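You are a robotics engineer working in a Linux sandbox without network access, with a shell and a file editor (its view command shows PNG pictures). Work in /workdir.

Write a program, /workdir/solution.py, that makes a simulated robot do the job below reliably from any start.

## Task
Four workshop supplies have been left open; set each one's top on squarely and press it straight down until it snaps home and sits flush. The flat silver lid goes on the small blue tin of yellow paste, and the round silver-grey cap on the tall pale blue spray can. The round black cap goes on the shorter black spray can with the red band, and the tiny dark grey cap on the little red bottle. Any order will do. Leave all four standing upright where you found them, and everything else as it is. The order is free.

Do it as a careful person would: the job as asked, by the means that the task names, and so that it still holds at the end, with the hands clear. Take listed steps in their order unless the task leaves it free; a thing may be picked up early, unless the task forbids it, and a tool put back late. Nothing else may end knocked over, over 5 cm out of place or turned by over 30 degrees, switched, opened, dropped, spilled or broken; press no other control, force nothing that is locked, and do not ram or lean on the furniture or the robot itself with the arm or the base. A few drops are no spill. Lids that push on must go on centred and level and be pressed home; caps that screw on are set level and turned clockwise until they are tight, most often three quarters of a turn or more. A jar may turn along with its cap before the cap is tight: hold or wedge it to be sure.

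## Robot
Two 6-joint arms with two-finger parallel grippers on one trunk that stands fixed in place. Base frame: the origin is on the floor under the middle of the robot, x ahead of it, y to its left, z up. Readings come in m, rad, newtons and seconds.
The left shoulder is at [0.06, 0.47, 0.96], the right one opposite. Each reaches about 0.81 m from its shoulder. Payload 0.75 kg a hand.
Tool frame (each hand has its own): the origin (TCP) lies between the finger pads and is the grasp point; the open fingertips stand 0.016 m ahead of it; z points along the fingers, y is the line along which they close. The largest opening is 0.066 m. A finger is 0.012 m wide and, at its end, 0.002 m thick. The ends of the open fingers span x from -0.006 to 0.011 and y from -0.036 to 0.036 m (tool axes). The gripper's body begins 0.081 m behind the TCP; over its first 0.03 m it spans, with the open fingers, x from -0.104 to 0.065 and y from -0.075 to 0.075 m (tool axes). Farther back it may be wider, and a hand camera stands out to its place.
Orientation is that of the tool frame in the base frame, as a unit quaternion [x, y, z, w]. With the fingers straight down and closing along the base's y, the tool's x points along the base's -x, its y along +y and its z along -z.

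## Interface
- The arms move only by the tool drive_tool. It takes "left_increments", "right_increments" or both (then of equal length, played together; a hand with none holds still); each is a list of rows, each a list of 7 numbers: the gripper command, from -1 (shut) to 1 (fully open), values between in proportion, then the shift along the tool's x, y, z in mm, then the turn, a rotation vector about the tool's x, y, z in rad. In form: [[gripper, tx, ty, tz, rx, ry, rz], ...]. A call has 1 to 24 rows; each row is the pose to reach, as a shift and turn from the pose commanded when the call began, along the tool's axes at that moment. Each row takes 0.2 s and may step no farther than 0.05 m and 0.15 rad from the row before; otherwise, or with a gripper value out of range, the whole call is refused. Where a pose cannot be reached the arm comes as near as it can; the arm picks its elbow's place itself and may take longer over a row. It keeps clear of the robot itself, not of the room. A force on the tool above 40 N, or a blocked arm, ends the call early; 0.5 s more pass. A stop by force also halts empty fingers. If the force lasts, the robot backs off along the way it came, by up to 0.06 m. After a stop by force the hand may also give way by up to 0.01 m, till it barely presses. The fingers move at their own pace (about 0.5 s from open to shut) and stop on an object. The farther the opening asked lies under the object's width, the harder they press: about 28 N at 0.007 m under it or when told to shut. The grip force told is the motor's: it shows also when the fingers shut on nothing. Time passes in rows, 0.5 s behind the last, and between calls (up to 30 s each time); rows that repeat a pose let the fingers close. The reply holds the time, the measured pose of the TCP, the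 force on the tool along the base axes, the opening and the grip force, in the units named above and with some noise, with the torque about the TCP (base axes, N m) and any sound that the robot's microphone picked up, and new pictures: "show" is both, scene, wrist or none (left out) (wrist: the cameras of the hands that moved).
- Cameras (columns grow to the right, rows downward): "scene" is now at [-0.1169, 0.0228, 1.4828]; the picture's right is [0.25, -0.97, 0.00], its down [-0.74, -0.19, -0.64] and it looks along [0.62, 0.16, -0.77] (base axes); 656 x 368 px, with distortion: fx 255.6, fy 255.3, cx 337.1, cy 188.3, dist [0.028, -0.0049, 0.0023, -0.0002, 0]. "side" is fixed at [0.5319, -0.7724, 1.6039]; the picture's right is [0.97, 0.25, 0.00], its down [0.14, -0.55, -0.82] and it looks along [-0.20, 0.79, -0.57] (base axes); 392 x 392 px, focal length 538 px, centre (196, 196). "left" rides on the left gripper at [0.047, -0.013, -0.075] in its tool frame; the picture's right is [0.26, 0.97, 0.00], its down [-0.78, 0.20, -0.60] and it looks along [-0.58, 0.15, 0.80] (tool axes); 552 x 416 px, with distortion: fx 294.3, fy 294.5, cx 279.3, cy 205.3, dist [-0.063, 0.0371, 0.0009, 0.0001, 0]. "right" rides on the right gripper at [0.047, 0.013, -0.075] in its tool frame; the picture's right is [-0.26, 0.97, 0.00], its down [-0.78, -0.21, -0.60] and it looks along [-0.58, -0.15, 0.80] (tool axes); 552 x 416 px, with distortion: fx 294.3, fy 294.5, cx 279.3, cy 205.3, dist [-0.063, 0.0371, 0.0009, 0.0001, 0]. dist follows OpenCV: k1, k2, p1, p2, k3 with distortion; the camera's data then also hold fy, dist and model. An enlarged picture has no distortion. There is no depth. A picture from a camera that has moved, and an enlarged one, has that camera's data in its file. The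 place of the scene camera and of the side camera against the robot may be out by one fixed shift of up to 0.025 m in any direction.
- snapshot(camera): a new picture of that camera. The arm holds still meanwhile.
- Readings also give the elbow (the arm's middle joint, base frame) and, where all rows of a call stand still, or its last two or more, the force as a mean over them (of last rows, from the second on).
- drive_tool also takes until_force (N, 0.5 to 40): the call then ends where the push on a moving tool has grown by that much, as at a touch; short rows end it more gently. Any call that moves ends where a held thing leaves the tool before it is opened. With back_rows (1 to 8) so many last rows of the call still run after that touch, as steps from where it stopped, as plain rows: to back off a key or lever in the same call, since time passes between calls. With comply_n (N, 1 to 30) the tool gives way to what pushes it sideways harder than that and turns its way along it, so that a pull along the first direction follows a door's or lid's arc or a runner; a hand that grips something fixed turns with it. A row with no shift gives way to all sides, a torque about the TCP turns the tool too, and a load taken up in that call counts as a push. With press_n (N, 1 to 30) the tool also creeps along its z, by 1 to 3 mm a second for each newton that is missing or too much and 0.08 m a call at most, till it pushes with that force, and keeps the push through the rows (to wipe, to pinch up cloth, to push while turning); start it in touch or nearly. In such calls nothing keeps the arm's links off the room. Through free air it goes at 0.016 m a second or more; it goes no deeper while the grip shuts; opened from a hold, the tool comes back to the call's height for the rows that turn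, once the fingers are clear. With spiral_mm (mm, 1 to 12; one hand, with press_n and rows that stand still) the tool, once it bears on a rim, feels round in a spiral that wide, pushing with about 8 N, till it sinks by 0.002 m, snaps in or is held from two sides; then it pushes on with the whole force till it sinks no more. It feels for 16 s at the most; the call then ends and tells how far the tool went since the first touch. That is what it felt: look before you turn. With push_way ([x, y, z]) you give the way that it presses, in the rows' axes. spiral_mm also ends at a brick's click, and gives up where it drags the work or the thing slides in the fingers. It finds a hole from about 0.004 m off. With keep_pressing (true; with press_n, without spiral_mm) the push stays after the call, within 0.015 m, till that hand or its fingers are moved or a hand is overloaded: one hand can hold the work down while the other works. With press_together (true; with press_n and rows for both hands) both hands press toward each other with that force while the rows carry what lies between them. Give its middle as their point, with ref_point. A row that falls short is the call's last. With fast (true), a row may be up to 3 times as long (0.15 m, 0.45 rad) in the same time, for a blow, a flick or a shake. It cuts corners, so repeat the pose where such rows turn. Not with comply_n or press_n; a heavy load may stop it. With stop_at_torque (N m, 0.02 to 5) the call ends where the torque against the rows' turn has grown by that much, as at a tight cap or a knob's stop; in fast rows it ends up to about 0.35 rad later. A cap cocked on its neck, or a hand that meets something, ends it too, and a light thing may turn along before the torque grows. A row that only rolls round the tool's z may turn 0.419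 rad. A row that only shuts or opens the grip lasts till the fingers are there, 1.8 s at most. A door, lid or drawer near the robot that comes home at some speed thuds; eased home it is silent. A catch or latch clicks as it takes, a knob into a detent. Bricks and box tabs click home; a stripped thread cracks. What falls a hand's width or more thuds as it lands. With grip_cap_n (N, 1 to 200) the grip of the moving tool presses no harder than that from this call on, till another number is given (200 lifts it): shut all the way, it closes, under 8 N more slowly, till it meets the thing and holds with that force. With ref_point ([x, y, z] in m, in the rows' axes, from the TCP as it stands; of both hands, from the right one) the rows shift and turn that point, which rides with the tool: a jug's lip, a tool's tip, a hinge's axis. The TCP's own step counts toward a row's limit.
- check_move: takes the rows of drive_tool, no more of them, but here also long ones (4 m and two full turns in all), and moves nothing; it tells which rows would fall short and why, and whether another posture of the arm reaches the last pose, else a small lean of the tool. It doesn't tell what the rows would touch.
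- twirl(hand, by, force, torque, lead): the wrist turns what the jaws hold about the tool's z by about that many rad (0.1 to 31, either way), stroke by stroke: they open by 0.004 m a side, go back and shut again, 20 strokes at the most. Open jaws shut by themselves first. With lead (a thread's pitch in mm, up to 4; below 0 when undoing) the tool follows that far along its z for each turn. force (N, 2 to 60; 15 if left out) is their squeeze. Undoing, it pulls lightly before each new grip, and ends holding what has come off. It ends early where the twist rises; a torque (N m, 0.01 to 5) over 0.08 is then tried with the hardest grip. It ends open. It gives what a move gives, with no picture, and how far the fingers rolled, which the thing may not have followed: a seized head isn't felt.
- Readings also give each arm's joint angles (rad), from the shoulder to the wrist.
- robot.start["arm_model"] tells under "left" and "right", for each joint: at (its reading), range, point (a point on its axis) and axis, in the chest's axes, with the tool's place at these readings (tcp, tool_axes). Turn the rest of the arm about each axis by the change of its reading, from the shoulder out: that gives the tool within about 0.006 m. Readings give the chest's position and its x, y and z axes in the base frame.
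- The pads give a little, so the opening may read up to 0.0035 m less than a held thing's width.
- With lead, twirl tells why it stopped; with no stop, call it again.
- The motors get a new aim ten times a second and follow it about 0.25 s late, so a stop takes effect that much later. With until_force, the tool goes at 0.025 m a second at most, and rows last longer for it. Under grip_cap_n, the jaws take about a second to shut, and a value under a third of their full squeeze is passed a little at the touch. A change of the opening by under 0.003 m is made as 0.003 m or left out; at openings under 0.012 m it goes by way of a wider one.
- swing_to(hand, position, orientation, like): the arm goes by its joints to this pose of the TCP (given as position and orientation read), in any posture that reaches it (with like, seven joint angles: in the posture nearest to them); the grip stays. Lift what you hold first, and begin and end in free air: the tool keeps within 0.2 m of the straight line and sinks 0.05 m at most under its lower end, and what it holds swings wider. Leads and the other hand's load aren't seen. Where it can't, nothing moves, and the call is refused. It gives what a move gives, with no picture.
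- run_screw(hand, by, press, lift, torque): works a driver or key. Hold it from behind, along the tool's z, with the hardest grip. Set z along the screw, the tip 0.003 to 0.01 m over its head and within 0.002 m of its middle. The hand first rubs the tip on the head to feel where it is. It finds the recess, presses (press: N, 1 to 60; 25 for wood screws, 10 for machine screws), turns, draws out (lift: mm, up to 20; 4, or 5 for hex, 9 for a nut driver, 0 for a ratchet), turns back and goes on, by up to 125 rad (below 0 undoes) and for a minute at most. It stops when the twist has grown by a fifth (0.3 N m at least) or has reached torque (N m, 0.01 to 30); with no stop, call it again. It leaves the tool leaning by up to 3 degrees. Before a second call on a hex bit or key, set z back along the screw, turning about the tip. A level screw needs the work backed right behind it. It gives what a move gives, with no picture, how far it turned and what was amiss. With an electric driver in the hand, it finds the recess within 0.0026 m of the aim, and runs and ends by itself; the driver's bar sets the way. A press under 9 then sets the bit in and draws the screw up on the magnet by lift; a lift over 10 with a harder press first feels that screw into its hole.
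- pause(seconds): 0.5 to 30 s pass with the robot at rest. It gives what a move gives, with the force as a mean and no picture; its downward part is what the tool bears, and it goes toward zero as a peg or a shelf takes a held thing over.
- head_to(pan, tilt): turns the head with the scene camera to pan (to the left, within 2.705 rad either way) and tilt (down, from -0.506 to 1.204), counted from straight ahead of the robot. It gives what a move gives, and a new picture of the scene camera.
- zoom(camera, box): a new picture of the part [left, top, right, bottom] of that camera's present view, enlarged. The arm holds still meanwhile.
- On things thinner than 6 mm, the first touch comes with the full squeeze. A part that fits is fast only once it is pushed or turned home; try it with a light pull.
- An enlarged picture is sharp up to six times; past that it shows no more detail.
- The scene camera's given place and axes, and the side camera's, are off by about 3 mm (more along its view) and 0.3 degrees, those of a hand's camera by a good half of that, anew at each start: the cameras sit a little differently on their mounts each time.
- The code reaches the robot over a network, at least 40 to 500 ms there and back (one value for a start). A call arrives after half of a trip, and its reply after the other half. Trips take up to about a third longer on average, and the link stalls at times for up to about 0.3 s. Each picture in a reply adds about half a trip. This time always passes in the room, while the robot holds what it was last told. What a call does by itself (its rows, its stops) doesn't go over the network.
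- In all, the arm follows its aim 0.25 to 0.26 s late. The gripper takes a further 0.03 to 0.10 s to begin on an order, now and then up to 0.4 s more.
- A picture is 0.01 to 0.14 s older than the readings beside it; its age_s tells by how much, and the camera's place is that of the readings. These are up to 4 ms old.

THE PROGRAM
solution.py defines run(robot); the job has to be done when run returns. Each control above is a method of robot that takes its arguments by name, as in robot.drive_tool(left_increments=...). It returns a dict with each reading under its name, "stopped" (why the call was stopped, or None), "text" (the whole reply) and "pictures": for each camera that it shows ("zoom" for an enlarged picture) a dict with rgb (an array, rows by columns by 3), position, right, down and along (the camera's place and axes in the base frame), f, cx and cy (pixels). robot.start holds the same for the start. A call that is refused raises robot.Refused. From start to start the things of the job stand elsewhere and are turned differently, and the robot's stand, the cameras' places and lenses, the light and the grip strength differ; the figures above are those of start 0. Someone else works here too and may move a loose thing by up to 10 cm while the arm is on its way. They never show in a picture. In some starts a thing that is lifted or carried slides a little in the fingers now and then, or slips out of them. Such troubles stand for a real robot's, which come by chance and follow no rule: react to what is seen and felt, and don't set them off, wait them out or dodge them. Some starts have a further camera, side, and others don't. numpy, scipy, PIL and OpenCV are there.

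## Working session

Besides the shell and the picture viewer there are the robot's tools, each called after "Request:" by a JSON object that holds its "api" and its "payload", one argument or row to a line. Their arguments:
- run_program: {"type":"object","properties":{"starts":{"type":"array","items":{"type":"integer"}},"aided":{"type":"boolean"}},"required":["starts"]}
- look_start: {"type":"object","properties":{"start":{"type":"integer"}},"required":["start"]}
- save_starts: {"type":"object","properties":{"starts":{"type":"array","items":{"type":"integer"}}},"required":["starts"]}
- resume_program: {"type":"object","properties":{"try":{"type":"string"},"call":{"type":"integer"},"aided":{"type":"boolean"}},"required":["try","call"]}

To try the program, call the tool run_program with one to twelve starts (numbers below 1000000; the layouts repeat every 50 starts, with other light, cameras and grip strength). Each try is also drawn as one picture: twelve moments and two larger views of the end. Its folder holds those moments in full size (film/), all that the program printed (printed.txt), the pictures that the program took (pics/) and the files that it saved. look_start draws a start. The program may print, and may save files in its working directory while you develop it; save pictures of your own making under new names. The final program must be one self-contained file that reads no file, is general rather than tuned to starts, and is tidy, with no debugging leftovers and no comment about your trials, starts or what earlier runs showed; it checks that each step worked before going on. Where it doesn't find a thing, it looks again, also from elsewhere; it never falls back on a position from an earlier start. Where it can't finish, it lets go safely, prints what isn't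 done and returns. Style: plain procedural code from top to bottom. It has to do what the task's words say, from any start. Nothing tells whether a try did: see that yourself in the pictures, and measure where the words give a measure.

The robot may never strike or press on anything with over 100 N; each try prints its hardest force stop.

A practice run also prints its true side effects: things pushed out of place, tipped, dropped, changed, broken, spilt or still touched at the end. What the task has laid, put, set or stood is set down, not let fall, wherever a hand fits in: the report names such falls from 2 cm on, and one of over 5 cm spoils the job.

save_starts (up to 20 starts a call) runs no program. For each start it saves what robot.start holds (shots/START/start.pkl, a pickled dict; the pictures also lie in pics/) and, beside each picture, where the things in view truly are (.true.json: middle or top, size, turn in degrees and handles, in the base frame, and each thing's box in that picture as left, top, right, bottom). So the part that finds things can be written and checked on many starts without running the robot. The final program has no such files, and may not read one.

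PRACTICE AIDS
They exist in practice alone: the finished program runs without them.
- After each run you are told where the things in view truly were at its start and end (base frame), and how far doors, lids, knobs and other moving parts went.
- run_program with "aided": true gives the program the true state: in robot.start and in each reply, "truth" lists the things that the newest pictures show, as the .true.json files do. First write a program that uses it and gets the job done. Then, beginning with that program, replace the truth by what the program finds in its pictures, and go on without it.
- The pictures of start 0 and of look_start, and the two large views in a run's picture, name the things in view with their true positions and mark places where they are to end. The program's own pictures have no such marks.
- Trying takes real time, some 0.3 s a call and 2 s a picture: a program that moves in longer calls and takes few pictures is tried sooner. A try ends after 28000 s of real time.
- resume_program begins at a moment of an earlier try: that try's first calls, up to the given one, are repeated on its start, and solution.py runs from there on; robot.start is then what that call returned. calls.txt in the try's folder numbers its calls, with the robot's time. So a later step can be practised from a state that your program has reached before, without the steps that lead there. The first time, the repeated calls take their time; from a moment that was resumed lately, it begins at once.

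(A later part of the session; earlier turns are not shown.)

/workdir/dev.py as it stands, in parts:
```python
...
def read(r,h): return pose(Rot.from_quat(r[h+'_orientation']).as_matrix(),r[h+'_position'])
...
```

View /workdir/v/a.png

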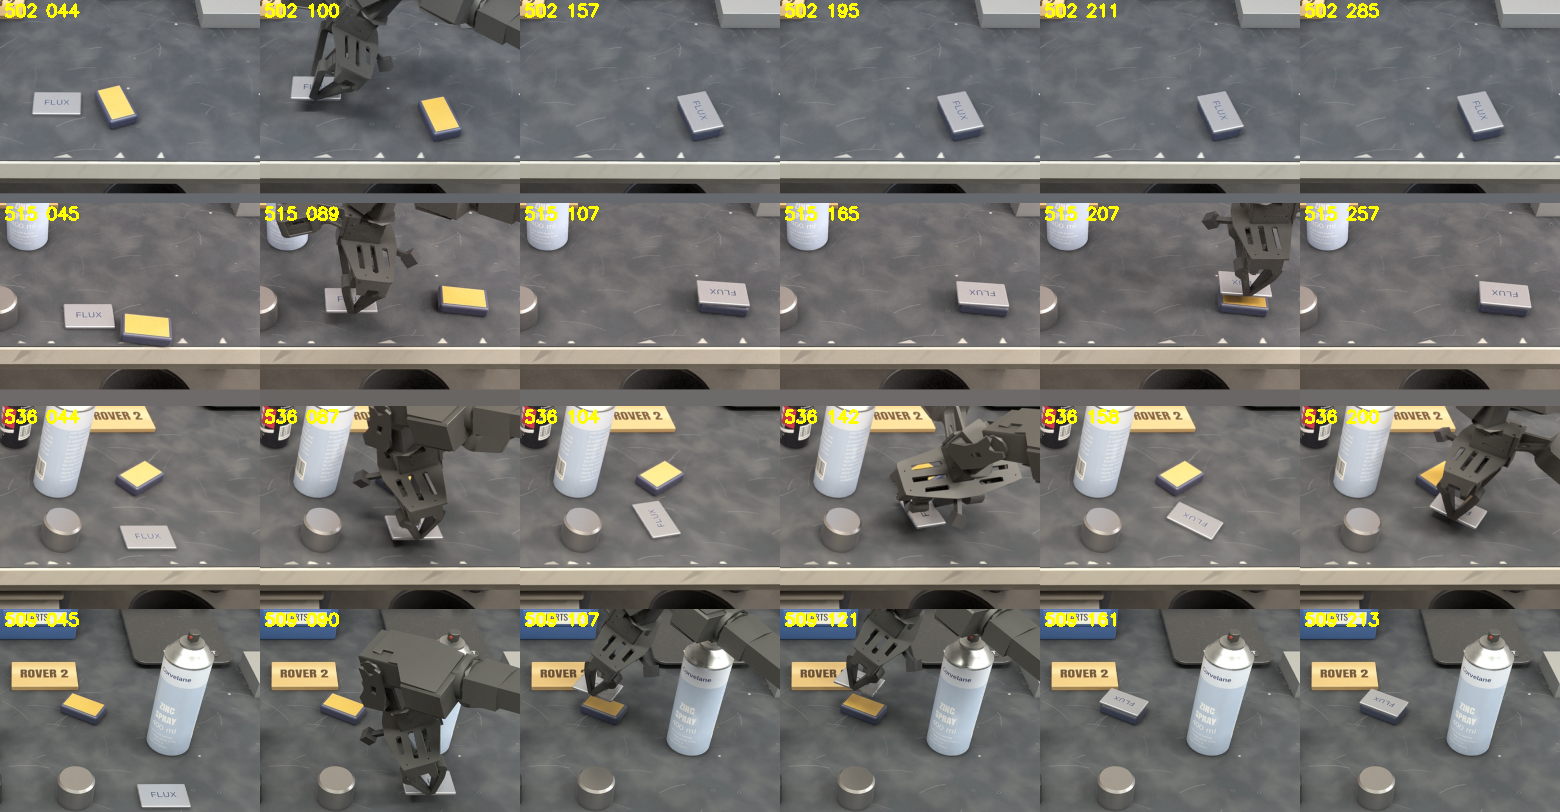

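```bash
cd /workdir && cmp solution.py final_045.py && cmp solution.py runs/047_start536/solution.py && echo "final in place"; grep -n -i "#dev\|open(\|pickle\|truth\|start [0-9]" solution.py; python -c "import ast;ast.parse(open('solution.py').read());print('ok')"
```

```text
final in place
ok
```

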